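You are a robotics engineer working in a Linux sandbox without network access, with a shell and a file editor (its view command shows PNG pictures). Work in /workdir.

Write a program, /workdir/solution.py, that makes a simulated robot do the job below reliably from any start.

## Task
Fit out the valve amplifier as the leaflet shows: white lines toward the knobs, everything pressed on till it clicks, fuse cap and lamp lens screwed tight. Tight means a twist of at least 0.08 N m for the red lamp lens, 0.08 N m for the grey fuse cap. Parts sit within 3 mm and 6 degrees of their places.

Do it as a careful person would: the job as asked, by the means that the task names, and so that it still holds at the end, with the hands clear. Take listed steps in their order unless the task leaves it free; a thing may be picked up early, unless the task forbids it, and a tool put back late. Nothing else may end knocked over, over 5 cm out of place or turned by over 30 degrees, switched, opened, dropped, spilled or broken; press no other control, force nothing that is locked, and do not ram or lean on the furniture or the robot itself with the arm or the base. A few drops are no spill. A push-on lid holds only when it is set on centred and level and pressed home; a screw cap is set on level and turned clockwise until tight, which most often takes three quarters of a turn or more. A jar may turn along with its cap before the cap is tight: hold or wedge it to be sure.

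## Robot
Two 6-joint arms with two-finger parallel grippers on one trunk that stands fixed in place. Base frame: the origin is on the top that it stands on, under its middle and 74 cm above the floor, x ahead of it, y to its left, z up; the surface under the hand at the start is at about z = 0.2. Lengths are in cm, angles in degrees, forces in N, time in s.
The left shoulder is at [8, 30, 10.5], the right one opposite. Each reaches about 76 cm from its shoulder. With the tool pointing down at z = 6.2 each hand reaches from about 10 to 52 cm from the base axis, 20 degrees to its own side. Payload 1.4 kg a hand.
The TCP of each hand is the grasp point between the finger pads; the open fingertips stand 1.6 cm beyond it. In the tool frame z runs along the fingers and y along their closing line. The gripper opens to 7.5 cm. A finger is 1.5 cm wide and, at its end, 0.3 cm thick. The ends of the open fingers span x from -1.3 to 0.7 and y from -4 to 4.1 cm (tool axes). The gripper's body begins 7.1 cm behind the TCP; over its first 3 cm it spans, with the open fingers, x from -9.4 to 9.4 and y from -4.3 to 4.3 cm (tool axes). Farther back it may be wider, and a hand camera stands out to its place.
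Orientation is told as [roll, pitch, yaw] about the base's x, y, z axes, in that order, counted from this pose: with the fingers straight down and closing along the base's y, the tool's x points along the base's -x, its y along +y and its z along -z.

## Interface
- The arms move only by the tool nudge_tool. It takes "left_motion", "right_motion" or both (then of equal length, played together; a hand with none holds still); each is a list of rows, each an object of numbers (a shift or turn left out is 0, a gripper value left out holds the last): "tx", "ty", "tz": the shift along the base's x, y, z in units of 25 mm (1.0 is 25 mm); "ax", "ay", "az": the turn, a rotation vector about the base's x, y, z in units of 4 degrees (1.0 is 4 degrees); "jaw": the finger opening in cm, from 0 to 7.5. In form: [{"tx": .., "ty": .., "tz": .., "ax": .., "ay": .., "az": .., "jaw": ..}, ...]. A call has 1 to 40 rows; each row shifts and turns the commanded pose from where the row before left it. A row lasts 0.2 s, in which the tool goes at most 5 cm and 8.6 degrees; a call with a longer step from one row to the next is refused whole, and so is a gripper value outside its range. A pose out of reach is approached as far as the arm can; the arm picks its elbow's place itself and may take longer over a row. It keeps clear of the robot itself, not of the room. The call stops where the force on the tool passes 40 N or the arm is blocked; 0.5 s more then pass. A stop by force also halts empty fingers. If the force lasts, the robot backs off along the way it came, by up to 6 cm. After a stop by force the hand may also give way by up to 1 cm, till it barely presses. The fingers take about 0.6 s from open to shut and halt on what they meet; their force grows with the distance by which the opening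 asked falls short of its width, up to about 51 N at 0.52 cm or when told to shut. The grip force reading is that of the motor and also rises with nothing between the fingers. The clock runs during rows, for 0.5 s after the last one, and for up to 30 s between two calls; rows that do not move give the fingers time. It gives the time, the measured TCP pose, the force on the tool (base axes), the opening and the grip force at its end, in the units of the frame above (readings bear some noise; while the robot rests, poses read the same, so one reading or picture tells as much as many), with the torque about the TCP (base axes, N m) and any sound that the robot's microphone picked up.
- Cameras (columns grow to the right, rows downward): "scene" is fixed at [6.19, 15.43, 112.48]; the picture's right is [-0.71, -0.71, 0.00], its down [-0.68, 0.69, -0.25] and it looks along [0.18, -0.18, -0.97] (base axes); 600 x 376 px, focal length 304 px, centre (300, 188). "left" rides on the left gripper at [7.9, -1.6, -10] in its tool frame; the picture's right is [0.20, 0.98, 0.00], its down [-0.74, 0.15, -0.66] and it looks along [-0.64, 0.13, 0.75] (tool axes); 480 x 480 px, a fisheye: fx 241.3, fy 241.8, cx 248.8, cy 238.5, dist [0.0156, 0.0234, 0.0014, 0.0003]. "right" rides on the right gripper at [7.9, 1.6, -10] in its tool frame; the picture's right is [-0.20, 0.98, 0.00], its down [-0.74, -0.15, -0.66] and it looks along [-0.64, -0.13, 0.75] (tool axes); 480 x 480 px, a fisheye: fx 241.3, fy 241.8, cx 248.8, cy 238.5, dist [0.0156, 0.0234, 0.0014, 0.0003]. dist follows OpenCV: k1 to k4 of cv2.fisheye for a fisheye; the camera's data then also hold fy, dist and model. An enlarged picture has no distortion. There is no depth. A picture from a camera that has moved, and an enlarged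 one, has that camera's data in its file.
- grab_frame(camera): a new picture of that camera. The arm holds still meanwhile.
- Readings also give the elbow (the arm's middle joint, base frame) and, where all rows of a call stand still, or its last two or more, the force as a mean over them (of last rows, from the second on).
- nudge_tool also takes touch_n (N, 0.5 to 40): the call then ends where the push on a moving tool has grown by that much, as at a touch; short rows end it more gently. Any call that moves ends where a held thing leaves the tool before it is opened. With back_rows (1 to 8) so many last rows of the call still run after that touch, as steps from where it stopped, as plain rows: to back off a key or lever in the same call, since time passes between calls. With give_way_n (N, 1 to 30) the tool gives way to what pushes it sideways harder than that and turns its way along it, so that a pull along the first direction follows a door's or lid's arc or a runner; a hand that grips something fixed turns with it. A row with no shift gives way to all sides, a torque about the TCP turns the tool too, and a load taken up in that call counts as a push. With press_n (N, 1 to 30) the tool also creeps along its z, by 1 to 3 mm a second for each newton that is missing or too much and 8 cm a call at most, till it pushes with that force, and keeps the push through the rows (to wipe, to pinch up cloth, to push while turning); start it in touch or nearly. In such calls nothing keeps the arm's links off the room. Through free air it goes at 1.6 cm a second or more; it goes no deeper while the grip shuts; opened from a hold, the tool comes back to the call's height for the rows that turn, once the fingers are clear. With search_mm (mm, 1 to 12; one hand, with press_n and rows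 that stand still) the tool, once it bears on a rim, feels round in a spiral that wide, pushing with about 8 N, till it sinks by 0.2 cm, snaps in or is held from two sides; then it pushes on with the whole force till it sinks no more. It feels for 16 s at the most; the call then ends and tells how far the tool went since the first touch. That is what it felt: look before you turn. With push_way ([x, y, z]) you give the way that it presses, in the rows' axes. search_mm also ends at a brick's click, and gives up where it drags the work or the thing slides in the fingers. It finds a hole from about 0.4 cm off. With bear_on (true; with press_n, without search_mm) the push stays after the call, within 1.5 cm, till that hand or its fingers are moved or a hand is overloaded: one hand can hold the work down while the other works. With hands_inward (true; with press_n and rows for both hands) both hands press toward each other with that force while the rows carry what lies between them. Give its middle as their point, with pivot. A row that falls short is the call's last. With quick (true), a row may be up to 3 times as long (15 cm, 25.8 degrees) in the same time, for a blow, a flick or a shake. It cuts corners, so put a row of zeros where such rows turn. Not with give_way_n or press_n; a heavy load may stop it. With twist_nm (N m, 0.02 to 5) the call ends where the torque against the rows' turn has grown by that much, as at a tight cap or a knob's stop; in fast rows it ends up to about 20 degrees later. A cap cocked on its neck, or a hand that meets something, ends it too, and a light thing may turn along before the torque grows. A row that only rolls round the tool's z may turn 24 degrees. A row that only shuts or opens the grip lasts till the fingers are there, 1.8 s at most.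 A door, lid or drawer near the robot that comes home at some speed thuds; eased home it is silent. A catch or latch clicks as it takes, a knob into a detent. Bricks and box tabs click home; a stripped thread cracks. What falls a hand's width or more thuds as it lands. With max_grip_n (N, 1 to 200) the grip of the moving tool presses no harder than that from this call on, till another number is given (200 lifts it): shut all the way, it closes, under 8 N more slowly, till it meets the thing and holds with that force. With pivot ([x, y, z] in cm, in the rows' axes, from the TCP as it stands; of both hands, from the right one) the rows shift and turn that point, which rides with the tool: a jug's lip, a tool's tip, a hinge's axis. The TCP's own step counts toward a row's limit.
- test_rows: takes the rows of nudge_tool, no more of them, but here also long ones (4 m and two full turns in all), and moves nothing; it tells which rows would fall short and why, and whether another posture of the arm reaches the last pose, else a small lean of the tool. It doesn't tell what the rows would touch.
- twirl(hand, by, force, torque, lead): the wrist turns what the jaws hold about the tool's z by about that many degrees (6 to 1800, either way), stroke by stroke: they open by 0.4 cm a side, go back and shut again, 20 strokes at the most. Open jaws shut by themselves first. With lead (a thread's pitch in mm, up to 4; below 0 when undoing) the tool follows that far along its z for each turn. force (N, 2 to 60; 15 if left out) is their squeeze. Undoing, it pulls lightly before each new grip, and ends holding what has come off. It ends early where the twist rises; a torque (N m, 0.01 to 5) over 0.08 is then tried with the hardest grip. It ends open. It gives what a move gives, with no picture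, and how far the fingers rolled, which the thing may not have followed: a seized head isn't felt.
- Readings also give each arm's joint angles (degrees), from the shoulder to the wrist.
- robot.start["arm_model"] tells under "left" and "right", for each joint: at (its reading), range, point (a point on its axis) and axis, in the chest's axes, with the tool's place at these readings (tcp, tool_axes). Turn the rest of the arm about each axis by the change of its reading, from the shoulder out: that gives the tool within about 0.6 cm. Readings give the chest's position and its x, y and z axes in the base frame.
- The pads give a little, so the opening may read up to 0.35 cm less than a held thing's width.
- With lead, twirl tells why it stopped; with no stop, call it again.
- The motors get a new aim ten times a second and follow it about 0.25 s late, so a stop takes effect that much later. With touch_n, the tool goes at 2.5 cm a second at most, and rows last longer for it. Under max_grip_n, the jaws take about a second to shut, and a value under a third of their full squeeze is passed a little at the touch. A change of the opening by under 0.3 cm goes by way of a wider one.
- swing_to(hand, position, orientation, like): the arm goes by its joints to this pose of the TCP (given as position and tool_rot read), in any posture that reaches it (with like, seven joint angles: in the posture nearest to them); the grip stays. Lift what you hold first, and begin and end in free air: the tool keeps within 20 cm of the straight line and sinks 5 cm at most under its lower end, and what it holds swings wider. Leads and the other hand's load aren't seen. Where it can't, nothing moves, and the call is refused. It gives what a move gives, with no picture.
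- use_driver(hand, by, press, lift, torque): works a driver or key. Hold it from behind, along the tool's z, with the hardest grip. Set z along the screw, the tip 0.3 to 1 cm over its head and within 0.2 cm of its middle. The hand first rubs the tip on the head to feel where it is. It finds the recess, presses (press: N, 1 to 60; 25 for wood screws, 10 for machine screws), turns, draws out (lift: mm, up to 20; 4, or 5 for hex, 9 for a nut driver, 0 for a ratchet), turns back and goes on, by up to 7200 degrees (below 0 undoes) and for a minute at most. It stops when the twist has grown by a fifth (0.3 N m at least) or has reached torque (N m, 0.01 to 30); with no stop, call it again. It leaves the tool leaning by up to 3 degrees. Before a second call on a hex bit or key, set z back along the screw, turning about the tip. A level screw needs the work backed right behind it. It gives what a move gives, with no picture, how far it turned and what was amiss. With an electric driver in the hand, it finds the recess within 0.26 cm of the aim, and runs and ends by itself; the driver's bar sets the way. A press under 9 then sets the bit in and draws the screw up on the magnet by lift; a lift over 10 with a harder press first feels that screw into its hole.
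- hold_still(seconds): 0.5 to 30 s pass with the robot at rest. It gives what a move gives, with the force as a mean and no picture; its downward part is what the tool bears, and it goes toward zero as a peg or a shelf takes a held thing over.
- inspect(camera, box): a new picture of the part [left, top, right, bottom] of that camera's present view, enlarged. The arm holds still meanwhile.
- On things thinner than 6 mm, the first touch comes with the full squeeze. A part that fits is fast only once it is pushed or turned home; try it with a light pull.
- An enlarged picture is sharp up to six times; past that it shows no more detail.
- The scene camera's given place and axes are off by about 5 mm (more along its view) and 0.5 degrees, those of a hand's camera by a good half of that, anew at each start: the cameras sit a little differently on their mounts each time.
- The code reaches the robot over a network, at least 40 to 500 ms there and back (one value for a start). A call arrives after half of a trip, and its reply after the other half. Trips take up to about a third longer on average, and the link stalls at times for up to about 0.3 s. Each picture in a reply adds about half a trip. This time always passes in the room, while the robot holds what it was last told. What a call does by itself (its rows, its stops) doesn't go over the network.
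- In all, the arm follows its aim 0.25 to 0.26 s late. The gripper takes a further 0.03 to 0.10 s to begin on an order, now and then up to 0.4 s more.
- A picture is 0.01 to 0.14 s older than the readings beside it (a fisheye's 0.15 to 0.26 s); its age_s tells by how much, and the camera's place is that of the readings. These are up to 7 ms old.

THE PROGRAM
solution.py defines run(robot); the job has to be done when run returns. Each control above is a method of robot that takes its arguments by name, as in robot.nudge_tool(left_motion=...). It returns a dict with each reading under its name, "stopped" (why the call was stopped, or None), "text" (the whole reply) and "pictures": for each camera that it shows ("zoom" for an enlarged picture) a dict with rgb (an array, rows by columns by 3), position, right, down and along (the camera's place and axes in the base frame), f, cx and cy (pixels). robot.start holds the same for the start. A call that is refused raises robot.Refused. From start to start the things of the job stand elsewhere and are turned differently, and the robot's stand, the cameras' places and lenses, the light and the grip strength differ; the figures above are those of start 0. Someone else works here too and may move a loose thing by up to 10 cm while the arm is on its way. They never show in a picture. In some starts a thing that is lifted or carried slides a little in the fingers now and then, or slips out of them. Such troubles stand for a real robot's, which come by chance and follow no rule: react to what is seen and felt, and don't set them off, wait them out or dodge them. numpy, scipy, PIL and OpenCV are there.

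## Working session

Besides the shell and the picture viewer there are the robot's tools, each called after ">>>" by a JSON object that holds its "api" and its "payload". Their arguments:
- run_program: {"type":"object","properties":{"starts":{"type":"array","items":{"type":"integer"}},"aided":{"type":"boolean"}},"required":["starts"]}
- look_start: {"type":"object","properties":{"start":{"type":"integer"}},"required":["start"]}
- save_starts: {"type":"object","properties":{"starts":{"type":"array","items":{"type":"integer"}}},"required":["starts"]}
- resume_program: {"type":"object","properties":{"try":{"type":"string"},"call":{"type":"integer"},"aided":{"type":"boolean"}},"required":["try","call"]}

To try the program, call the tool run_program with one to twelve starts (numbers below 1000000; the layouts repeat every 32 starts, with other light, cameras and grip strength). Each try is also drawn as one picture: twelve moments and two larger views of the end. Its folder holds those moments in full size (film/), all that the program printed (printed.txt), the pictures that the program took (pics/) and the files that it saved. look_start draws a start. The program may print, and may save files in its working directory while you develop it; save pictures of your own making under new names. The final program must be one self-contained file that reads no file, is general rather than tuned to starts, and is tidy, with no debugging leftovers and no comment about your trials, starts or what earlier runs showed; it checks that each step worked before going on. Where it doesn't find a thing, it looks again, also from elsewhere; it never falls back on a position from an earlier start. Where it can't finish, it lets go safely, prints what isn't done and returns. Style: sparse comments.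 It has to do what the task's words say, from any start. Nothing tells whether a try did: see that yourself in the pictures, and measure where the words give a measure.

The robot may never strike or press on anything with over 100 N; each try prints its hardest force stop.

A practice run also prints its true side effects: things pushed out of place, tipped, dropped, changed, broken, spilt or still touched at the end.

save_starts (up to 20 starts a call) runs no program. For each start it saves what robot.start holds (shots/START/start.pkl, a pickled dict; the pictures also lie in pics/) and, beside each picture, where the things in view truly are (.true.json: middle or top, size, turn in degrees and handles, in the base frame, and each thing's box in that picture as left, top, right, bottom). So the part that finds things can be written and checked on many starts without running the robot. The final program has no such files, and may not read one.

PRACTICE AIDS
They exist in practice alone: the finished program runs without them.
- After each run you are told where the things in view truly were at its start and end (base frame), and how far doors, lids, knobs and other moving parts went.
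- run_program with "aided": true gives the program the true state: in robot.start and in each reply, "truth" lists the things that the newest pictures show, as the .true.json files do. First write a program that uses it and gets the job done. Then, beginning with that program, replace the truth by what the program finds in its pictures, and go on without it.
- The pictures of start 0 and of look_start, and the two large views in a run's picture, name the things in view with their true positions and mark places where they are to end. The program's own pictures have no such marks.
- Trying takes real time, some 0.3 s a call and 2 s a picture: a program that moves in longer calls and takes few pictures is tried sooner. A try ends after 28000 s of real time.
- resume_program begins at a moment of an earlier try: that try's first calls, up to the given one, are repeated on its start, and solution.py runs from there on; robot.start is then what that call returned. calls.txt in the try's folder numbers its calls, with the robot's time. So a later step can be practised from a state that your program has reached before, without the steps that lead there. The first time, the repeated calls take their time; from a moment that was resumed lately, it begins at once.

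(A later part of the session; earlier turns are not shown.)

```bash
cd /workdir; wc -l src/*.py; cat mk.sh; cat exp/trace.py; cat src/job.py
```

```text
   317 src/arm.py
   114 src/bench.py
    93 src/berths.py
    89 src/cam.py
   206 src/find.py
   477 src/job.py
   119 src/kin.py
    94 src/parts.py
   214 src/plan.py
   134 src/room.py
    68 src/route.py
   122 src/scout.py
   155 src/shape.py
   214 src/station.py
  2416 total
cd /workdir; cat src/kin.py src/cam.py src/bench.py src/room.py src/shape.py src/arm.py src/route.py src/parts.py src/berths.py src/find.py src/station.py src/plan.py src/scout.py src/job.py > /tmp/core.py
cat /tmp/core.py exp/shapes0.py exp/dev.py exp/dev2.py > /tmp/lib1.py
cat /tmp/lib1.py $1 > solution.py; python3 -c "import ast;ast.parse(open('solution.py').read())"

YC={0: -7.5, 1: -12.5, 2: -2.5, 3: -12.5, 4: -12.5, 5: 2.5, 6: -22.5, 7: -2.5, 8: -2.5, 9: -22.5, 10: 2.5, 11: -7.5, 12: -2.5, 13: -22.5, 14: -12.5, 15: -22.5, 16: -2.5, 17: -7.5, 18: -2.5, 19: -22.5, 20: -2.5, 21: -7.5, 22: -32.5, 23:0, 24: 2.5, 25: -2.5, 26: -12.5, 27: -22.5, 28: -7.5, 29: -2.5, 30: -12.5, 31: -12.5}
SN=dict(zip([k.name for k in (CAPACITOR,SMALL,TALL,BIG,CAN,CAP,LENS,BIG_KNOB,KNOB,FUSE)],'C r T B can cap lens K k f'.split()))
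def F(v,d=2): return '['+' '.join(('%.*f'%(d,x)).replace('0.','.',int(abs(x)<.995)) for x in np.ravel(v))+']'
def D6(d): return F(d[:3])+F(d[3:],1)
def terr(k,T):
    c=apply(T,(0,0,k.length/2));L=[t for t in DEV.get('last') or [] if t['name'] in NAMES and NAMES[t['name']].name==k.name]
    if not L: return ''
    o=np.array([35,YC[DEV['start']%32],0]);t=min(L,key=lambda t:np.linalg.norm(t['centre']-o-c))
    s=' ERR'+F(c-(t['centre']-o),1)+' tilt%d/%d'%(round(math.degrees(math.acos(min(1,T[2,2])))),t.get('tilt') or 0)
    if k.line and T[2,2]>.9: s+=' yaw%.0f'%wrap(math.degrees(math.atan2(T[1,0],T[0,0]))-t['yaw']+90)
    return s
def where(k,T): return SN[k.name]+('?' if T is None else F(apply(T,(0,0,k.length/2)),1)+('' if T[2,2]>.9 else 'L%d'%math.degrees(math.atan2(T[1,2],T[0,2]))))
def gtxt(G): return 'turn%.0f tilt%.0f h%.1f'%(wrap(math.degrees(math.atan2(-G[0,1],G[1,1]))-180),math.degrees(math.atan2(-G[2,0],-G[2,2])),apply(G,PAD)[2])
def keep(tag,views,*a):
    if DEV.get('keep',True):
        with open('views.pkl','ab') as f: pickle.dump((DEV['n'],tag,[pack(v) for v in views],a,DEV.get('last')),f)
def hook(owner,name,before=None,after=None):
    f=owner[name] if isinstance(owner,dict) else getattr(owner,name)
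    def g(*a,**kw):
        c=before(*a,**kw) if before else None
        r=f(*a,**kw)
        if after: after(r,c,*a,**kw)
        return r
    owner.__setitem__(name,g) if isinstance(owner,dict) else setattr(owner,name,g)
KINDS=(CAPACITOR,SMALL,TALL,BIG,CAN,CAP,LENS,BIG_KNOB,KNOB,FUSE)
def _align(r,c,shape,views,T,known,reaches,spacing=.2):
    who=sys._getframe(2).f_code.co_name
    if who=='examine': return
    if who=='prove': DEV['share']=r[1];return
    k=next((k for k in KINDS if k.shape is shape),None)
    if who in('aimed_views','register'): log('    reg',F(r[0][:3,3]-T[:3,3]),'%.2f'%r[1],'way',F(unit(views[0].eye-T[:3,3]),1));keep('reg',views,T,r);return
    log('   ',who,len(views),D6(difference(T,r[0])),'%.2f'%r[1],'sh',*[F(s) for s in r[2]],terr(k,r[0]));keep(who,views,k.name,T,r)
def _like(r,c,k,T,views,shifts):
    who=sys._getframe(2).f_code.co_name
    DEV['like']=r
def _scr(r,c,k,T,views,*a):
    who=c or sys._getframe(2).f_code.co_name
    log('   ',who,len(views),where(k,T) if who=='verify' else D6(difference(T,r[1])),'proof %.2f (%d/%d)'%(r[0],100*DEV['share'],100*DEV['like']),'sh',*[F(s) for s in r[2]],terr(k,r[1]));keep(who,views,k.name,T,r)
def _exam(r,c,k,T,views):
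    DEV.setdefault('scores',{})[r[1].tobytes()]=r[0]
def _ident0(self,views,cells,fallen):
    keep('identify',views,cells,fallen,self.arms[0].stand,list(DEV['truth'].values()),[(p.kind.name,p.T) for p in self.parts]);return [p for p in self.parts if p.T is None]
def _ident(r,c,self,*a):
    last=DEV.get('last');DEV['last']=list(DEV['truth'].values());o=[]
    for p in c:
        e='' if p.T is None else terr(p.kind,p.T)
        o.append(where(p.kind,p.T)+('' if p.T is None else '%.2f'%DEV['scores'].get(p.T.tobytes(),0))+(e if e and max(abs(float(x)) for x in e[5:e.index(']')].split())>.6 else ''))
    DEV['last']=last;log('  FOUND',*o)
def _insert(r,c,self):
    berth=c.berth
    if not berth: return
    if not berth.kind: return log('  RACKED',where(c.kind,c.T))
    if not c.kind.line and DEV.get('last'): self.overlook(c.middle,5)
    log('  IN',SN[c.kind.name],c.fitted)
    for t in DEV.get('last') or []:
        if t['name'] in NAMES and NAMES[t['name']].name==berth.kind.name:
            d=np.array(t['centre'])-[35,YC[DEV['start']%32],0]-apply(berth.T,(0,0,berth.kind.length/2))
            if np.linalg.norm(d)<2.5: log('  SEATED',SN[berth.kind.name],F(d,1),'yaw',wrap(t['yaw']+90) if berth.kind.line else '','tilt',t.get('tilt'),'fitted',c.fitted)
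def trace():
    G=globals()
    hook(G,'align',after=_align);hook(G,'likeness',after=_like);hook(G,'examine',after=_exam);hook(G,'scrutinise',after=_scr);hook(G,'prove',after=lambda r,c,*a:sys._getframe(2).f_code.co_name=='pick' and _scr(r,'pick',*a))
    hook(Scout,'identify',_ident0,_ident)
    hook(Station,'survey',lambda s,*a:DEV['truth'].clear(),lambda r,c,s,cells,v:log('  survey',len(cells),len(r)))
    hook(Station,'find_rack',None,lambda r,c,s:log('rack',D6(difference(FUSE_HOLE,s.fuse_hole))))
    hook(Station,'calibrate',None,lambda r,c,s,arm:log('cal',arm.hand,len(arm.sights)))
    hook(Scout,'study',lambda s,p:log(' study',where(p.kind,p.T)))
    hook(Part,'find_line',None,lambda r,c,p,v,T:p.kind.line and log('    line',r[1],'%.1f'%wrap(rotvec((inv(T)@r[0])[:3,:3])[2]),'unseen',p.unseen.sum(),terr(p.kind,r[0]).split(' ')[-1]))
    hook(Planner,"plan",None,lambda r,c,s,p:DEV.__setitem__('plan','%.1f%s'%(r[0][0],' RELAY' if r[1] else '')))
    hook(Job,'pick',lambda s,p,arm,G,jaw:log(' pick',where(p.kind,p.T),arm.hand,gtxt(G),'jaw+%.1f'%(jaw-2*p.kind.radius),'cost',DEV['plan']))
    hook(Job,'grip',None,lambda r,c,s,arm,*a:log('  grip',arm.gap,bool(r)))
    hook(Job,'put_down',lambda s,r:s.hold.part,lambda r,c,*a:log(' put down',where(c.kind,c.T)))
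    hook(Job,'plan_seat',None,lambda r,c,s:log('  seat',r[0] and (r[0].name+F(r[0].place[:2],0)+'%.0f'%difference(r[0].T,r[1])[5]),gtxt(inv(s.hold.held))))
    hook(Job,'press',lambda s,*a:DEV.__setitem__('press',[]),lambda r,c,*a:log('  press',r,*DEV['press']))
    def _push(r,c,arm,T,point,force=None):
        fr=sys._getframe(2).f_locals
        if 'height' in fr: DEV['press'].append('%s:%.2f'%('dip' if force is None else '%d'%-force[2],fr['height']()))
    hook(Arm,'push',None,_push);hook(Arm,'dip',None,_push)
    hook(Arm,'home_in',lambda *a:DEV['n'],lambda r,c,arm,T,pt,*a:r>1.9 and log('    home %d %.1f'%(DEV['n']-c,r),D6(difference(T@pose(p=pt),arm.tool@pose(p=pt))),F(arm.q,0)))
    hook(Arm,'sweep',None,lambda r,c,arm,q,f,**kw:kw and log('    stroke',r,5*int(np.abs(q-arm.q).sum(1).argmin()),'of',5*len(q)-5,kw['twist_nm'],arm.gap,'Mz',arm.reply[arm.hand+'_moment'][2]))
    hook(Job,'insert',lambda s:s.hold.part,_insert)
    def _rec(s,e):
        log(' SNAG',e,'@',*['%s:%d'%(f.name,f.lineno) for f in traceback.extract_tb(e.__traceback__) if f.name!='g'])
        DEV['snags']=DEV.get('snags',0)+(not isinstance(e,Barred))
        if DEV['snags']>MAXSNAG or os.path.exists('/tmp/stop'): raise Stuck('dev cap')
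    hook(Job,'recover',_rec)
    hook(Job,'rake',lambda s,p:log(' RAKE',where(p.kind,p.T)))
    hook(Arm,'home_in',None,lambda r,c,arm,T,pt,*a:sys._getframe(2).f_code.co_name=='slide' and log('    trail',F(apply(T,pt),1),D6(difference(T@pose(p=pt),arm.tool@pose(p=pt))),arm.gap))
class Spy2(Spy):
    def __getattr__(self,k):
        f=Spy.__getattr__(self,k)
        def g(**kw):
            r=f(**kw)
            for t in (r.get('truth') or []) if r['pictures'] else []: DEV['truth'][(t['name'],)+tuple(np.round(np.array(t['centre'])))]=t
            return r
        return g
def snapshot(job,k):
    A=[{a:b for a,b in arm.__dict__.items() if a not in('robot','reply')} for arm in job.arms]
    P=[(p.T,p.fitted,p.berth and LEAFLET.index(p.berth),p.unseen) for p in job.parts]
    pickle.dump((k,DEV['n'],A,P,(pack(job.scene),job.fuse_hole@inv(FUSE_HOLE),DEV['casts'])),open('state%02d.pkl'%k,'wb'))
def restore(job,path):
    k,DEV['n'],A,P,(sc,rack,casts)=pickle.load(open(path,'rb'));job.scene=unpack(sc);job.unknown=[]
    for arm,d in zip(job.arms,A): arm.__dict__.update(d)
    for p,(T,f,b,u) in zip(job.parts,P): p.T,p.fitted,p.berth,p.unseen=T,f,None if b is None else LEAFLET[b],u
    job.body=body_solids(job.arms[0].stand,False);globals()['sight_rack']=lambda v:rack;job.find_rack();DEV['n']-=0
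    for a,c in zip(job.arms,casts): a.lens.cast=c
    return k
def run(robot):
    DEV['start']=int(os.getcwd().split('start')[-1].split('_')[0]);trace();spy=Spy2(robot)
    if RESUME: spy.start=dict(robot.start,pictures=pickle.load(open('/workdir/shots/0/start.pkl','rb'))['pictures'])
    job=Job(spy);first=0;skip=set()
    for a in job.arms: a.lens=unpack(pack(a.lens))
    try:
        if RESUME: first=restore(job,RESUME)
        else: job.prepare()
        for k,berth in enumerate(LEAFLET):
            if k<first or k not in STEPS or k in skip: continue
            log('STEP',k,SN[berth.kind.name],'cpu%.0f real%.0f'%(time.process_time(),time.time()-DEV['t0']))
            lens=[a.lens for a in job.arms];DEV['casts']=[l.cast for l in lens]
            for a in job.arms: del a.lens
            if not job.hold: snapshot(job,k)
            for a,l in zip(job.arms,lens): a.lens=l
            DEV['snags']=0
            try: job.persist(lambda: job.fit(berth), lambda: job.done(berth))
            except (Snag,Stuck) as e:
                log('FAILED',k,e);DEV['snags']=0;job.withdraw();job.empty_hand()
                if berth.kind is SMALL: skip.add(k+2)
            if os.path.exists('/tmp/stop') or time.time()-DEV['t0']>MAXREAL: break
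    except Exception: log('CRASH',repr(sys.exc_info()[1]),*['%s:%d'%(f.name,f.lineno) for f in traceback.extract_tb(sys.exc_info()[2]) if f.name!='g'])
    job.finish();log('END',[SN[b.kind.name] for b in LEAFLET if not any(p.fitted and p.berth is b for p in job.parts)],'cpu%.0f real%.0f'%(time.process_time(),time.time()-DEV['t0']))
RESUME=None;STEPS=range(15);MAXSNAG=7;MAXREAL=5400


class Hold:
    """A part in a hand, and its pose in the tool frame."""

    def __init__(self, arm, part, T):
        self.arm, self.part, self.width = arm, part, arm.gap
        self.update(T)

    def update(self, T):
        self.held = inv(self.arm.tool) @ T
        balls = self.part.kind.balls
        self.arm.load = np.c_[apply(self.held, balls[:, :3]), balls[:, 3]]

    @property
    def T(self):
        return self.arm.tool @ self.held

    def tool_for(self, T):
        return T @ inv(self.held)

    def line_up(self, T, slack):
        return self.arm.home_in(self.tool_for(T), self.held[:3, 3], slack)

    def measure(self, views):
        """Finds how the part sits in the fingers; tells whether its white line showed."""
        kind, pads, best = self.part.kind, self.arm.tool @ pose(p=PAD), (None, -1)
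        starts = [(self.T, 1, 1.0), (self.T, 2.5, 0.5)]
        for swing in (0, 15, -15, 35, -35, 55, -55):
            for slid in (0.12, 0.22, 0, -0.12):
                guess = pads @ pose(spin(1, swing)) @ inv(pads) @ backed(self.T, slid * kind.length)
                starts.append((guess, 1.5, 0.35 if swing else 0.52))
        for guess, wide, enough in starts:
            if best[1] < enough:
                pad, known = inv(guess) @ pads, near(pads, 0.3 * wide, 3.3 * wide)
                fit = align(kind.shape, views, guess, lambda T: known(T @ pad), (0.8 * wide, 0.3 * wide, 0.25, 0.1), 0.1)
                best = fit if fit[1] > best[1] + 0.035 else best
        T, _, shifts = best
        T, lined = self.part.find_line([settled(*each) for each in zip(views, shifts)], T)
        self.update(T)
        return lined


class Job(Scout):
    """Fits the parts one after another."""

    hold = None

    def grip(self, arm, part, T, width):
        """Shuts the fingers on a part that is at the pose T."""
        arm.wait(4, 0, max_grip_n=200)
        if not 0.7 * width[0] - 0.1 < arm.gap < width[1] + 0.25:
            return None
        centre = apply(inv(arm.tool) @ T, apply(inv(T) @ arm.tool, PAD)[2] * UP)
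        return Hold(arm, part, pose(p=-centre[1] * arm.tool[:3, 1]) @ T)

    def pick(self, part, arm, G, jaw):
        kind = part.kind
        part.tried.append(part.T @ G)
        self.reach(arm, arm.joints_for(backed(part.T @ G, kind.standoff))[0], jaw)
        arm.wait()
        view = self.look(arm, part.middle, 0.45 * kind.length + 2)
        view.doubt = 0.5
        proof, T, shifts = prove(kind, part.T, [view], at_rest(kind, part.T, 0.05, 0.05, 0.5), 1.5)
        if proof < GONE and in_view(kind, part.T, view) > 0.4 and np.linalg.norm(part.middle - part.missed) > 0.8:
            part.missed = part.middle
            raise Gone(part)
        T = part.T if proof < GONE else pose(p=shifts[0]) @ T
        spare = jaw / 2 - kind.radius
        if arm.home_in(backed(T @ G, kind.standoff), PAD, (0.4 * spare, 0.6, 3, 3), 6) > 5:
            raise Snag("the %s hand does not come over the %s" % (arm.hand, kind.name))
        arm.vet(arm.lead(np.r_[arm.line(arm.tool, T @ G, 0.8), arm.line(T @ G, raised(T @ G, 3.0), 0.6)]))
        self.way_out = arm, arm.tool
        arm.glide(T @ G, min(0.8, spare))
        arm.anchor()
        if arm.home_in(T @ G, PAD, (0.12, 0.15, 2, 2.5), 8) > 9:
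            raise Snag("the %s hand does not get to the %s" % (arm.hand, kind.name))
        self.hold = self.grip(arm, part, T, (2 * min(kind.radius, 1.4), 2 * kind.radius))
        if not self.hold:
            arm.wait(3, jaw)
            raise Gone(part)
        snapped = part.berth and part.berth.hold == "click"
        part.T, part.berth, self.way_out = None, None, None
        self.lift(3.0, (10, 14, 18) if snapped else (0, 4))
        part.tried.pop()

    def lift(self, height, pulls=(0, 4, 8)):
        arm = self.hold.arm
        goal = raised(arm.tool, height)
        for pull in pulls:
            q = arm.line(arm.tool, goal, 0.6)
            arm.follow(arm.lead(q) + arm.yielding(PAD, pull * UP))
            arm.anchor()
            if arm.tool[2, 3] > goal[2, 3] - min(1.2, height / 2) or arm.gap < self.hold.width / 2:
                return
        raise Snag("the %s does not come up" % self.hold.part.kind.name)

    def let_go(self, jaw, berth=None, seat=None):
        hold, arm = self.hold, self.hold.arm
        hold.part.T, hold.part.berth = seat if berth else grounded(hold.part.kind, hold.T), berth
        arm.wait(3, jaw)
        arm.load, self.hold = NO_LOAD, None
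        self.way_out = arm, backed(arm.tool, hold.part.kind.standoff - 0.5)
        self.withdraw()

    def withdraw(self):
        """Takes the open fingers off a part, if they are about one."""
        if self.way_out:
< truncated lines 259-299 >
...               cost -= 5 * len(views) * (level @ sides.T > 0.6).mean(1)
            elif kind.line and unit((views[0].eye - tip) * (1, 1, 0)) @ T[:3, 0] < 0.55:
                cost += 3 * (level @ T[:3, 0] < 0.55)
            return cost
        watcher, q = self.viewpoint([other], np.array([tip, tip + min(kind.length, 3) * UP]), dislike, screens)
        if watcher:
            self.go(other, q)
            other.wait()
            views.append(self.look(other, apply(T, 0.3 * kind.length * UP), 0.35 * kind.length + 2.5))
        for view in views:
            if view.doubt > 0.25:
                own = view.screens[len(self.fixed):] + screens
                view.screens, view.doubt, mark = own + hold.part.solids(T), 0.001, pose(p=berth.place)
                aside, reach = (0.15, 0.6) if berth.kind else (0.4, 1.0)
                seen, share, _ = align(berth.mark, [view], mark, near(mark, (aside, aside, 0.15), 0.01), (reach, 0.3, 0.1), 0.1)
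                view.screens, view.doubt = own, 0.2
                if share > 0.4:
                    view.T, view.doubt = pose(p=berth.place - seen[:3, 3]) @ view.T, 0.02
        return views

    def plan_seat(self):
        """Where to set the held part, its own berth or a hole of the rack, and the pose; None if it is held too awkwardly."""
        hold, best = self.hold, (np.inf, None, None)
        detour = np.abs(wrap(TURNS - heading(hold.T))) / 300
        for berth, onward in hold.part.seats.items():
            onward = onward + detour + 0.5 * (np.linalg.norm((hold.T - berth.T)[:2, 3]) > 2)
            if onward.min() < best[0]:
                seats = turned(berth.T, TURNS)
                cost = self.place_costs(hold.arm, hold.part, berth, hold.tool_for(seats)) + onward
                if cost.min() < best[0]:
                    best = cost.min(), berth, seats[cost.argmin()]
        return best[1:]

    def offer(self):
        """Brings the held part just over its seat, by sight; gives what plan_seat gives."""
        hold, arm, part = self.hold, self.hold.arm, self.hold.part
        berth, seat = self.plan_seat()
        for _ in range(7):
            if not berth:
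                return None, None
            miss = difference(hold.T, raised(seat, berth.entry + 0.7))
            if np.linalg.norm(miss[:3]) > 2 or np.linalg.norm(miss[3:]) > 12:
                if self.room(arm, arm.q[None])[0] < 1:
                    self.lift(1.0)
                self.reach(arm, arm.joints_for(hold.tool_for(raised(seat, berth.entry + 1.5)))[0])
            hold.line_up(raised(seat, berth.entry + 0.7), (0.2, 0.2, 2, 2))
            views, before, guessed = [], hold.T, part.unseen.any()
            lined = hold.measure(self.aimed_views(berth, views))
            if berth.kind and not lined or sum(view.doubt < 0.1 for view in views) < (1 if berth.kind else 2):
                hold.measure(self.aimed_views(berth, views))
            change = difference(before, hold.T)
            steady = np.linalg.norm(change[:3]) < 0.5 and np.linalg.norm(change[3:5]) < 6
            if steady and berth.kind and abs(change[5]) < 6 and not part.unseen.any():
                return berth, seat
            if steady and not berth.kind and guessed == part.unseen.any():
                return berth, pose(frame(UP, spin(2, change[5]) @ seat[:3, 0]), seat[:3, 3])
            berth, seat = self.plan_seat()
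        raise Snag("the %s does not come into line" % part.kind.name)

    def press(self, berth, seat):
        """Sets the held part in and presses it home; tells whether it went."""
        hold, arm = self.hold, self.hold.arm
        foot, clicks = hold.held[:3, 3], arm.clicks

        def height():
            return hold.T[2, 3] - seat[2, 3]
        for rim in berth.rims:
            if height() > rim + 2:
                arm.glide(hold.tool_for(raised(seat, rim + 0.6)), 0.5)
            slack = (0.1, 0.25, 1.5, 5) if berth.kind is CAN else (0.05, 0.2, 1.5, 1.3 if berth.mark is SOCKET else 5)
            hold.line_up(raised(seat, rim + 0.45), slack)
            arm.dip(foot, height() - rim + (1.0 if rim > 4 else 0.55))
        snaps = berth.hold == "click"
        for force in (2, 3, 4, 6, 8, 10, 12, 14) if snaps else (2, 3, 4, 4.2, 4.4, 4.6, 4.8, 5):
            before = height()
            if arm.clicks > clicks or not snaps and before < 0.05:
                break
            if not arm.push(hold.tool_for(raised(seat, max(before - 0.3, -0.5))), foot, -force * UP):
                raise Snag("the %s arm was stopped" % arm.hand)
            if force > 4 and height() > before - 0.08 and (not snaps or height() > rim - (0.15 if berth.kind is CAN else 0.45)):
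                break
        if not berth.kind and height() > 0.3:
            arm.feel_about()
        arm.relax()
        return arm.clicks > clicks if snaps else height() < 0.35

    def insert(self):
        """Sets the held part in its berth or in the rack, or else puts it down to be grasped anew."""
        hold, arm, part = self.hold, self.hold.arm, self.hold.part
        for _ in range(4):
            berth, seat = self.offer()
            if not berth:
                return self.put_down(self.rests(part, ALL_PLACES))
            if self.press(berth, seat):
                break
            part.tried.append(hold.tool_for(seat))
            self.lift(seat[2, 3] + berth.entry + 1.2 - hold.T[2, 3])
        else:
            raise Snag("the %s does not go on" % part.kind.name)
        part.fitted = bool(berth.kind) and berth.hold != "screw"
        part.racked.append((berth, heading(seat)))
        self.let_go(2 * part.kind.radius + 1.3, berth, seat)
        part.fitted = part.fitted and self.check(arm, part)

    def check(self, arm, part):
        """Whether the pictures agree that the white line of a part that has clicked home faces the knobs."""
        kind = part.kind
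        if not kind.line:
            return True
        arm.wait()
        views = [self.look(each, part.middle, 0.45 * kind.length + 1.5) for each in self.arms
                 if each is arm or each.faces(each.tool[None], part.middle[None]).all()]
        T, _, shifts = align(kind.shape, views, part.T, near(part.T, (0.02, 0.02, 0.1), 0.3), (0.8, 0.3, 0.1), 0.1)
        turn, _ = white_line(kind, [settled(*each) for each in zip(views, shifts)], T)
        if turn is None or not 4.5 < abs(turn) < 20:
            return True
        part.T = part.T @ pose(spin(2, turn))
        return False

    def screw(self, part):
        """Turns a cap on, stroke by stroke, till it stops the wrist at once twice running."""
        arm, poses = self.plan_strokes(part, part.berth)
        jaw, turn, stops = 2 * part.kind.radius + 1.6, 0, 0
        self.park(self.other(arm))
        self.reach(arm, arm.joints_for(raised(poses[0], 2.0))[0], jaw)
        for _ in range(30):
            T = raised(poses, -0.3 * min(turn / 720, 1))
            q = arm.joints_for(T)[0]
            self.way_out = arm, raised(T[0], 3.0)
            arm.glide(T[0], 0.4)
            arm.home_in(T[0], PAD, (0.12, 0.15, 2, 3), 8)
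            arm.wait(4, 0, max_grip_n=200)
            if abs(arm.gap - 2 * part.kind.radius) > 0.35:
                arm.wait(3, jaw)
                raise Snag("the fingers missed the " + part.kind.name) if turn else Gone(part)
            ran = arm.sweep(q, 2.0, twist_nm=0.18 if stops else 0.12)
            at = int(np.abs(q - arm.q).sum(1).argmin())
            turn, stops = turn + 5 * at, 0 if ran else stops + 1 if at <= 3 else 1
            self.way_out = arm, raised(T[at], 3.0)
            arm.wait(2, jaw)
            if stops >= 3 and turn > 360 or stops >= 5:
                part.fitted = True
                return self.withdraw()
            arm.anchor()
            arm.sweep(np.r_[[arm.q], arm.joints_for(raised(T[at::-1], 0.7))[0]], 0.0)
        raise Snag("the %s does not get tight" % part.kind.name)

    def choose(self, berth):
        """The part to be fitted on a berth next."""
        spare = [part for part in self.parts if part.kind is berth.kind and not part.fitted]
        for _ in range(3):
            if all(part.T is None for part in spare):
                self.search()
        spare = [part for part in spare if part.berth] or [part for part in spare if part.T is not None]
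        if not spare:
            raise Stuck("no %s is to be seen" % berth.kind.name)
        for part in spare:
            self.aim_for(part, berth)
        return min(spare, key=lambda each: self.plan(each)[0][0] + 2 * len(each.tried)) if len(spare) > 1 else spare[0]

    def fetch(self, part):
        """Takes a part in hand, or first brings it to a better place."""
        if not part.berth or part.unseen.any():
            self.study(part)
        for daring in (0.5, 1.3):
            for arm in self.arms:
                arm.daring = daring
            (cost, *grasp), rests = self.plan(part)
            if cost < np.inf:
                break
        else:
            if self.failed(part.kind, part.T) > 2:
                raise Stuck("neither hand can get at the " + part.kind.name)
            self.duds += ((part.kind, part.T),)
            raise Gone(part)
        self.pick(part, *grasp)
        if rests:
            self.put_down(rests)

    def cramped(self, part):
        """Whether a small part stands where the fingers have little or no room."""
        if part.T is None or part.kind.length > 3 or part.rakes > 3:
            return False
        if part.rakes or part.kind is BIG_KNOB or min(np.linalg.norm((part.middle - arm.shoulder)[:2]) for arm in self.arms) > 14:
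            return in_gap(part.middle)
        self.aim_for(part, berth_of(part.kind))
        return self.plan_grasp(part)[0] > 20

    def rake(self, part):
        """Slides a small part into the open with the rim of a can."""
        self.set_aside()
        self.study(part)
        trails = self.trails(part)
        can = self.plan_rake(trails)
        if can:
            self.fetch(can)
        part.rakes += not can
        if not self.hold:
            return
        hold, arm = self.hold, self.hold.arm
        part.rakes += 1
        self.aim_for(can, berth_of(CAN))
        self.review()
        G = turned(np.eye(4), TURNS) @ inv(hold.held)
        cost = np.array([self.trail_costs(can, trail, arm, G) for trail in trails])
        if cost.min() == np.inf:
            raise Snag("the can is held too awkwardly")
        k, turn = np.unravel_index(cost.argmin(), cost.shape)
        self.park(self.other(arm))
        self.slide(trails[k] @ G[turn])
        part.T = pose(p=hold.T[:3, 3])
        self.set_aside()
        raise Gone(part)

    def slide(self, trail):
        """Takes the held can along a trail of tool poses; if it lands on an edge, it is tried a little aside."""
        arm, foot = self.hold.arm, self.hold.held[:3, 3]
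        self.reach(arm, arm.joints_for(trail[0])[0])
        for aside in (0, 0.4, -0.4):
            top, within = pose(p=(aside, 0, 0)) @ trail[:2]
            arm.glide(top, 0.5)
            arm.home_in(top, foot, (0.12, 0.3, 2, 5), 8)
            arm.glide(within, 0.3)
            if arm.tool[2, 3] < within[2, 3] + 0.8:
                break
        else:
            trail = trail[:1]
        for T in trail[2:]:
            if not arm.glide(T, 0.4) or arm.home_in(T, foot, (0.4, 0.2, 3, 5), 3) > 8:
                break
        if arm.tool[2, 3] < trail[-1][2, 3] - 1:
            arm.anchor()
            arm.glide(pose(p=(arm.tool - trail[0])[:3, 3] * (0, 0.8, 0)) @ trail[0], 0.6)

    def recover(self, snag):
        """Gets back to a known state after a step that went wrong."""
        lost, fallen = snag.part if isinstance(snag, Gone) else None, False
        if self.hold:
            hold, arm = self.hold, self.hold.arm
            arm.wait(3)
            if arm.gap < hold.width / 2:
                lost, fallen, hold.part.T = hold.part, True, hold.T
                arm.load, self.hold = NO_LOAD, None
        if lost:
            place, fallen = lost.middle, fallen or bool(lost.berth)
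            lost.forget()
        self.withdraw()
        if lost:
            self.search(place, fallen)
        elif self.hold:
            self.park(self.other(self.hold.arm))

    def persist(self, step, done):
        """Repeats a step, recovering from what goes wrong, till it has done its work."""
        snag = None
        for _ in range(24):
            try:
                if snag:
                    self.recover(snag)
                if done():
                    return
                snag = None
                step()
            except Snag as trouble:
                snag = trouble
        if not done():
            raise Stuck(snag or "too many tries")

    def fit(self, berth):
        part = self.hold.part if self.hold else self.choose(berth)
        if not self.hold and not (part.berth is berth and berth.hold == "screw"):
            self.fetch(part)
        if self.hold:
            self.insert()
        if part.berth is berth and berth.hold == "screw":
            self.screw(part)

    def done(self, berth):
        return any(part.fitted and part.berth is berth for part in self.parts)

    def prepare(self):
        self.stand_clear()
        swings = [(0, 35), (135, 35), (45, 0)]
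        while not self.find_chassis():
            if not swings:
                raise Snag("the chassis is not to be seen")
            for arm in self.arms:
                arm.travel([arm.q, swung(arm, *swings[0])])
            swings.pop(0)
        self.find_rack()
        for arm in self.arms[::-1]:
            self.calibrate(arm)
            self.park(arm)
        for place in (None, np.array([GAP, 0, 0]), None):
            if any(part.T is None for part in self.parts):
                self.search(place, fallen=False)
        for part in self.parts:
            self.persist(lambda: self.rake(part), lambda: not self.cramped(part))
        self.empty_hand()

    def finish(self):
        """Puts down what is still in hand and takes both arms away."""
        for step in [self.withdraw, self.empty_hand] + [lambda arm=arm: self.park(arm) for arm in self.arms * 3]:
            try:
                step()
            except (Snag, Stuck, self.robot.Refused) as snag:
                print("While clearing away: %s" % snag)

    def empty_hand(self):
        self.persist(self.set_aside, lambda: not self.hold)

    def set_aside(self):
        if self.hold:
            self.hold.part.seats = {hole: cost for hole, cost in self.hold.part.seats.items() if not hole.kind}
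            self.insert()


def run(robot):
    job = Job(robot)
    try:
        job.prepare()
        for berth in LEAFLET:
            job.persist(lambda: job.fit(berth), lambda: job.done(berth))
    except (Snag, Stuck, robot.Refused) as snag:
        print("Stopped: %s" % snag)
    job.finish()
    for berth in LEAFLET:
        if not job.done(berth):
            print("Not done: %s on %s" % (berth.kind.name, berth.name))
```

```bash
cd /workdir; sed -n 104,152p src/job.py; cat src/arm.py
```

```text
        self.withdraw()

    def withdraw(self):
        """Takes the open fingers off a part, if they are about one."""
        if self.way_out:
            (arm, T), self.way_out = self.way_out, None
            arm.anchor()
            arm.glide(T, 0.8)

    def review(self):
        """Looks at the held part with the hand's own camera; tells whether it points as was thought."""
        hold, before, length = self.hold, self.hold.held, self.hold.part.kind.length
        hold.arm.wait()
        hold.measure([self.look(hold.arm, apply(hold.T, length / 2 * UP), 0.45 * length + 2)])
        return before[:3, 2] @ hold.held[:3, 2] > 0.998

    def put_down(self, rests):
        hold, arm, kind = self.hold, self.hold.arm, self.hold.part.kind
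        for _ in range(2):
            cost, T = self.plan_rest(arm, hold.part, inv(hold.held), rests)
            if cost == np.inf:
                raise Snag("no place to put the %s down" % kind.name)
            self.reach(arm, arm.joints_for(raised(T, 3.0))[0])
            if self.review():
                break
        arm.home_in(raised(T, 3.0), PAD, (0.6, 1.0, 1.2, 4), 8)
        arm.glide(raised(T, -0.5), 0.35)
        arm.relax()
        self.let_go(2 * kind.radius + 1.6)

    def aimed_views(self, berth, views):
        """Adds to the views of the held part one of the other hand, and sets each right by the berth's mark."""
        hold, arm = self.hold, self.hold.arm
        kind, other, T = hold.part.kind, self.other(arm), hold.T
        stem = berth.place + np.arange(8)[:, None] * UP
        screens = [s for s in self.things() if s.distance(stem).min() > 0.2]
        tip = berth.T[:3, 3] + berth.entry * UP
        if not views:
            views.append(self.look(arm, apply(T, (0.35 * min(kind.length, 8) - 0.5) * UP), 0.3 * min(kind.length, 8) + 2.2))
        sides = spin(2, np.flatnonzero(hold.part.unseen)[::6])[:, :, 0] @ T[:3, :3].T

        def dislike(way):
            level = unit(way * (1, 1, 0))
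            cost = 3 * np.abs(way[:, 2] - 0.5) + 5 * (level @ unit((views[-1].eye - tip) * (1, 1, 0))) ** 2
            if len(sides):
                cost -= 5 * len(views) * (level @ sides.T > 0.6).mean(1)
            elif kind.line and unit((views[0].eye - tip) * (1, 1, 0)) @ T[:3, 0] < 0.55:
                cost += 3 * (level @ T[:3, 0] < 0.55)
            return cost


class Snag(Exception):
    """A step did not go as it should."""


class Barred(Snag):
    """The robot would refuse a move."""


class Stuck(Exception):
    """The job can't go on."""


class Gone(Snag):
    """A part is not where it was."""

    def __init__(self, part):
        super().__init__("the %s is not where it was" % part.kind.name)
        self.part = part


LAG = np.array([0.42, 1.1, 1.3, 1.25, 1.05, 0.85])  # degrees by which friction keeps a joint behind its aim
PLAY = np.array([0.135, 0.04, 0.03, 0.04, 0.1, 0.09])
CHOICES = np.array([[k >> j & 1 for j in range(6)] for k in range(1, 64)])
EFFORT = np.array([0.7, 0.7, 0.6, 0.45, 0.4, 0.35])  # about the cm that a degree of each joint moves the hand
STIFFNESS = np.radians([80, 80, 80, 10, 10, 10])  # N m a degree
# An arm's errors: six joint offsets, then shift and turn of its camera, then of its foot.
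ERROR_MEAN = np.r_[0, 0.8, -0.65, 0, 0, 0, 0, 0, -0.15, 0, 0, 0, 0, 0, -0.5, 0, -0.8, 0]
ERROR_SPREAD = np.r_[0.9, 0.45, 0.5, 3, 3, 3, [0.3] * 3, [0.2] * 3, 1.3, 0.5, 0.4, 0.4, 0.5, 0.01]
BODY = body_solids(np.eye(4), wide=True)
NO_LOAD = np.zeros((0, 4))


def read_pose(reply, hand):
    R = Rotation.from_euler("xyz", reply[hand + "_tool_rot"], degrees=True).as_matrix()
    return pose(R @ TOOL_DOWN, reply[hand + "_position"])


def difference(A, B):
    """Shift and turn that lead from pose A to pose B."""
    return np.concatenate([B[..., :3, 3] - A[..., :3, 3], rotvec(B[..., :3, :3] @ np.swapaxes(A[..., :3, :3], -1, -2))], -1)


def apart(a, b):
    """Distance between postures, about as the hand moves."""
    return np.linalg.norm((b - a) * EFFORT, axis=-1)


class Arm:
    """One arm: what its readings say, where it truly is, and how to move it."""

    def __init__(self, robot, hand):
        self.robot, self.hand = robot, hand
        self.lens = View(robot.start["pictures"][hand])
        self.told_mount = inv(read_pose(robot.start, hand)) @ self.lens.told
        self.stand, self.parked = np.eye(4), RAISED
        self.sights, self.barred, self.margins = [], np.zeros((0, 6)), np.zeros(0)
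        self.jaw, self.clicks, self.daring = 7.5, 0, 0.5
        self.load = NO_LOAD
        self.links, self.stick = np.zeros(6), np.array([LAG, LAG])
        self.note(robot.start)
        self.aim, self.drift = self.q.copy(), np.inf
        self.set_error(ERROR_MEAN)

    def note(self, reply):
        hand = self.hand
        self.reply, self.gap = reply, reply[hand + "_finger_gap"]
        self.clicks += any(line.startswith("heard") and "snap" in line for line in reply.get("text", "").splitlines())
        q = from_reading(hand, reply[hand + "_joint angles"])
        weight = np.repeat([2.0, 1.0], 3)
        miss = difference(fk(hand, q), read_pose(reply, hand)) * weight
        self.q = q + np.linalg.lstsq(np.r_[jacobian(hand, q) * weight[:, None], np.eye(6)], np.r_[miss, np.zeros(6)], rcond=None)[0]
        self.links = np.clip(self.links, self.q - PLAY, self.q + PLAY)  # the angles beyond the gears' play
        return reply

    def set_error(self, x):
        self.error, self.offset = x, x[:6]
        self.mount = nudged(self.told_mount, x[6:12])
        foot = pose(p=(SHOULDER_X, SIDE[self.hand] * SHOULDER_Y, SHOULDER_Z))
        self.base, self.shoulder = self.stand @ nudged(foot, x[12:]) @ inv(foot), (self.stand @ foot)[:3, 3]

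    def pose_at(self, q):
        return self.base @ fk(self.hand, q + self.offset)

    @property
    def tool(self):
        return self.pose_at(self.links)

    def joints_for(self, T):
        q, margin = ik(self.hand, inv(self.base) @ T)
        q, span = q - self.offset, limits(self.hand)
        return q, np.minimum(margin + 2, np.minimum(q - span[:, 0], span[:, 1] - q).min(-1))

    def learn(self, view, places):
        """Refits the arm's errors with one more view whose true pose is known from the given landmarks."""
        seen = view.project(places).ravel()
        J = np.stack([view.project(places, nudged(view.T, d)).ravel() - seen for d in np.eye(6) * 0.01], 1) / 0.01
        spread = np.linalg.inv(J.T @ J / 0.08 ** 2 + np.eye(6) * 0.01) + np.diag(np.repeat([0.03, 0.07], 3) ** 2)
        self.sights.append((self.links, view.T, np.linalg.inv(np.linalg.cholesky(spread))))
        q, T, white = map(np.array, zip(*self.sights))

        def misfit(x):
            self.set_error(x)
            return np.r_[(white @ difference(T, self.pose_at(q) @ self.mount)[..., None]).ravel(), (x - ERROR_MEAN) / ERROR_SPREAD]
        self.set_error(least_squares(misfit, self.error, loss="soft_l1", f_scale=2.0, x_scale=ERROR_SPREAD).x)

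    def balls(self, q, base, jaw=None, load=None):
        T, joints = chain(self.hand, q)
        T = base @ T
        own = np.r_[hand_balls(self.hand, self.jaw if jaw is None else jaw), self.load if load is None else load]
        centres, radii = link_balls(apply(base, joints))
        return np.concatenate([own[:, :3] @ T[:, :3, :3].transpose(0, 2, 1) + T[:, None, :3, 3], centres], 1), np.r_[own[:, 3], radii]

    def body_room(self, q, **hand):
        """How far the arm stays from the robot's body, and the camera from the upper arm, going by the readings."""
        T, joints = chain(self.hand, q)
        way, eye = unit(joints[:, 1] - joints[:, 0]), T[:, :3] @ self.mount[:, 3] - joints[:, 0]
        camera = np.linalg.norm(eye - way * np.clip((eye * way).sum(1, keepdims=True), 0, UPPER), axis=1) - 7.3
        return np.minimum(clearance(*self.balls(q, np.eye(4), **hand), BODY) + self.daring, camera)

    def leeway(self, q, **hand):
        """The body room that is left beyond what the robot has refused in like postures."""
        refused = self.margins * (1 - (apart(q[:, None], self.barred) / 16) ** 2)
        return self.body_room(q, **hand) - refused.max(1, initial=0)

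    def solids(self, girth=7.0, q=None, load=True):
        T, joints = chain(self.hand, (self.q if q is None else q) + self.offset)
        T, joints, y = self.base @ T, apply(self.base, joints), -1.7 * SIDE[self.hand]
        hand = [box((-10, -4.6, -22), (1.2, 4.6, -6), T), box((0, y - 2.2, -13), (10.6, y + 2.2, -8.8), T)]
        load = [Solid(T @ pose(p=ball[:3]), [ball[3]] * 2) for ball in self.load if load]
        return [rod(a, b, girth) for a, b in zip(joints, joints[1:])] + hand + self.fingers(T) + load

    def faces(self, T, P):
        """Which points lie well within the camera's field, clear of the fingers, for each tool pose."""
        way = unit((P - (T @ self.mount)[:, None, :3, 3]) @ T[:, :3, :3])
        return (way @ self.mount[:3, 2] > 0.68) & (way[..., 0] > -0.42)

    def look(self, place=None, half=None):
        """A picture of the hand camera: all of it, or enlarged about a place."""
        T = self.tool @ self.mount
        if place is None:
            return View(self.robot.grab_frame(camera=self.hand)["pictures"][self.hand], T)
        uv = self.lens.project(place, T)
        size = float(np.clip(self.lens.f[0] * math.atan2(half, np.linalg.norm(place - T[:3, 3])), 40, 120))
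        uv = np.clip(uv, size, 480 - size)
        frame_box = [float(v) for v in np.r_[uv - size, uv + size]]
        return View(self.robot.inspect(camera=self.hand, box=frame_box)["pictures"]["zoom"], T)

    def rows(self, aims, jaw):
        T = fk(self.hand, np.r_[[self.aim], aims])
        steps = difference(T[:-1], T[1:]) / np.repeat([2.5, 4.0], 3)
        rows = [dict(zip(("tx", "ty", "tz", "ax", "ay", "az"), map(float, step))) for step in steps]
        if jaw is not None:
            rows[0]["jaw"] = self.jaw = float(np.clip(jaw, 0, 7.5))
        return {self.hand + "_motion": rows}

    def bar(self, reply, aims):
        """Notes the aims that the robot refuses as too near its body; tells whether there are any."""
        refusal = re.search(r"row ([\d, ]+) \(row \d+: the arm would meet the (robot|other)", reply["text"])
        if refusal:
            q = aims[[min(int(row), len(aims)) - 1 for row in refusal[1].split(",")]]
            q = q[(refusal[2] == "robot") | (self.body_room(q, load=NO_LOAD) < 2.5)]
        if refusal and len(q):
            self.barred = np.r_[self.barred, q]
            self.margins = np.r_[self.margins, np.maximum(self.body_room(q, load=NO_LOAD), 0) + 0.2]
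        return bool(refusal)

    def vet(self, aims):
        """Asks the robot about a way that passes near its body."""
        aims = np.array(aims)[::-math.ceil(len(aims) / 40)][::-1]
        if self.leeway(aims).min() < 2.5 and self.bar(self.robot.test_rows(**self.rows(aims, self.jaw)), aims):
            raise Barred("the %s arm would come too near the robot's body" % self.hand)

    def follow(self, aims, jaw=None, **options):
        """Plays joint aims as rows; tells whether all of them ran."""
        span = limits(self.hand)
        aims = np.array(self.spaced([self.aim] + list(np.clip(aims, span[:, 0] + 0.2, span[:, 1] - 0.2)), 4.8, 8.4))
        for at in range(0, len(aims), 40):
            part = aims[at:at + 40]
            reply = self.note(self.robot.nudge_tool(**self.rows(part, jaw), **options))
            moved = np.ptp(np.r_[[self.aim], part], axis=0) > 4
            self.aim, self.drift = part[-1], self.drift + len(part)
            self.links = np.where(moved, self.q - np.clip(self.aim - self.q, -PLAY, PLAY), self.links)
            if self.bar(reply, part) or reply["stopped"] or "out of reach" in reply["text"]:
                self.aim, self.drift = self.q.copy(), np.inf
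                return False
        return True

    def wait(self, rows=1, jaw=None, **options):
        return self.follow([self.aim] * rows, jaw, **options)

    def anchor(self, rows=1000):
        """Gives the motors a known aim again, after a call that ended on its own or after so many rows."""
        if self.drift < rows:
            return
        T = fk(self.hand, self.q)
        angles = Rotation.from_matrix(T[:3, :3] @ TOOL_DOWN).as_euler("xyz", degrees=True)
        aim = self.q.copy()
        try:
            self.note(self.robot.swing_to(hand=self.hand, position=[float(v) for v in T[:3, 3]],
                                          orientation=[float(v) for v in angles], like=to_reading(self.hand, aim)))
            self.aim, self.drift = aim, np.inf if self.reply["stopped"] else 0
        except self.robot.Refused:
            pass

    def spaced(self, path, pace, turn):
        """Joint aims along a path, so spaced that no row exceeds the pace (cm) or the turn (degrees)."""
        aims = []
        for a, b in zip(path, path[1:]):
            fine = np.linspace(a, b, 41)
            T = fk(self.hand, fine)
            d = difference(T[:-1], T[1:])
            rows = np.maximum(np.linalg.norm(d[:, :3], axis=1) / pace, np.linalg.norm(d[:, 3:], axis=1) / turn)
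            rows = np.r_[0, np.cumsum(np.maximum(rows, np.abs(b - a).max() / 40 / (1.5 * turn)) + 1e-9)]
            marks = np.interp(np.linspace(0, rows[-1], math.ceil(rows[-1]) + 1)[1:], rows, np.linspace(0, 1, 41))
            aims += [a + m * (b - a) for m in marks]
        return aims

    def travel(self, path, jaw=None):
        self.anchor(120)
        end = path[-1] + LAG * np.clip(path[-1] - path[-2], -0.8, 0.8)
        aims = self.spaced([self.aim] + list(path[1:-1]) + [end], 4.2, 8.2)
        self.vet(aims)
        if not self.follow(aims, jaw):
            raise Snag("the %s arm was stopped on its way" % self.hand)

    def line(self, A, B, pace, turn=3.0):
        """Joint angles along the straight way between two tool poses."""
        d = difference(A, B)
        count = max(1, math.ceil(np.linalg.norm(d[:3]) / pace), math.ceil(np.linalg.norm(d[3:]) / turn))
        q, margin = self.joints_for(np.array([nudged(A, d * k / count) for k in range(count + 1)]))
        if margin[1:].min() < -0.5:
            raise Snag("out of the %s arm's reach" % self.hand)
        return q

    def lead(self, q):
        """Aims that make the joints pass through the angles q[1:] in spite of their friction."""
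        ahead = np.clip(self.aim - self.q, -LAG * 1.3, LAG * 1.3)
        aims, rest = [], q[0].copy()
        for b in q[1:]:
            moving = np.abs(b - rest) > 0.08
            ahead = np.where(moving, np.sign(b - rest) * (LAG * 0.85 + PLAY), ahead)
            rest = np.where(moving, b, rest)
            aims.append(b + ahead)
        return aims

    def glide(self, T, pace=1.0, **options):
        return self.follow(self.lead(self.line(self.tool, T, pace)), **options)

    def pulse(self, want):
        """Overcomes the friction of some joints for a moment, so that they slip by about the wanted degrees."""
        way, before = np.sign(want), self.q
        side = (want > 0).astype(int), np.arange(6)
        kick = self.stick[side] + np.minimum(1.3 * np.abs(want), np.abs(want) + 0.2)
        easy = (self.stick[1] - self.stick[0]) / 2
        rest = before + np.where(way == 0, np.clip(self.aim - before, easy - 0.5 * LAG, easy + 0.5 * LAG), easy + want + 0.2 * way * LAG)
        if not self.follow([np.where(way == 0, rest, before + way * kick), rest]):
            if self.reply["stopped"]:
                raise Snag("the %s arm was stopped" % self.hand)
            self.anchor()
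            return False
        went = way * (self.q - before)
        change = np.where(went < 0.03, 0.16 * LAG + 0.6 * np.abs(want), 0.7 * (np.abs(want) - went))
        self.stick[side] = np.clip(self.stick[side] + np.abs(way) * np.clip(change, -0.4 * LAG, 0.5 * LAG), -0.3 * LAG, 3 * LAG)
        return True

    def home_in(self, T, point, slack, tries=14):
        """Works the tool toward a pose till its point is within the slack: (aside, up, tilt, turn)."""
        slack = np.array(slack, float)[[0, 0, 1, 2, 2, 3]]
        for left in range(tries, -1, -1):
            miss = difference(self.tool @ pose(p=point), T @ pose(p=point)) / slack
            worst = max(np.hypot(*miss[:2]), abs(miss[2]), np.hypot(*miss[3:5]), abs(miss[5]))
            if worst < 1 + 0.08 * (tries - left) or not left:
                return worst
            J = jacobian(self.hand, self.links + self.offset, point)
            J = np.kron(np.eye(2), self.base[:3, :3]) @ J / slack[:, None]
            steps = np.linalg.pinv(J * CHOICES[:, None]) @ miss * CHOICES
            scatter = ((0.07 + 0.3 * np.abs(steps)) ** 2 * CHOICES) @ (J ** 2).sum(0) + 0.02 * CHOICES.sum(1)
            want = steps[np.argmin(((steps @ J.T - miss) ** 2).sum(1) + 0.35 * scatter)]
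            if not self.pulse(np.where(want == 0, 0, want + self.links + np.sign(want) * PLAY - self.q)):
                return self.home_in(T, point, slack[[0, 2, 3, 5]], 0)

    def yielding(self, point, force):
        """How far the aims must lie from the joints for a point of the tool to push with a force."""
        J = jacobian(self.hand, self.links + self.offset, point)[:3]
        return np.degrees(J.T @ self.base[:3, :3].T @ force / 100) / STIFFNESS

    def push(self, T, point, force):
        aim = self.joints_for(T)[0] + (self.stick[1] - self.stick[0]) / 2 + self.yielding(point, force)
        return self.follow(np.linspace(self.aim, aim, 4)[1:])

    def feel_about(self):
        """Lets the robot seek the hole under what it holds."""
        self.wait(10, press_n=5, search_mm=9, push_way=[0, 0, -1])
        self.anchor(0)

    def relax(self):
        self.follow(np.linspace(self.aim, self.q + (self.stick[1] - self.stick[0]) / 2, 4)[1:])

    def dip(self, point, depth):
        """Lowers a point of the tool by the shoulder alone, so that the other joints stay where friction holds them."""
        sink = -depth / jacobian(self.hand, self.q + self.offset, point)[2, 1]
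        aims = np.tile(self.aim, (int(abs(depth) / 0.12) + 2, 1))
        aims[:, 1] = self.q[1] + self.stick[1, 1] + np.linspace(0, sink, len(aims))
        self.follow(aims)

    def sweep(self, q, force, **options):
        """Passes through postures while the pads bear down with a force."""
        bias = [np.degrees(jacobian(self.hand, each, PAD)[2] * -force / 100) / STIFFNESS for each in q[1:]]
        return self.follow(np.add(self.lead(q), bias), **options)

    def fingers(self, T=None):
        """Boxes about the fingers, as far as they hide things from a camera."""
        T, y = self.tool if T is None else T, self.gap / 2 - 0.05
        return [Solid(T @ pose(p=(x, side * (y + thick), z)), (wide, thick, long)) for side in (1, -1) for x, z, wide, thick, long in
                ((-0.4, 1.1, 1.15, 0.3, 0.6), (-1.3, -0.5, 2.05, 0.65, 1.0), (-3.2, -4.3, 4.0, 1.5, 2.8))]
```

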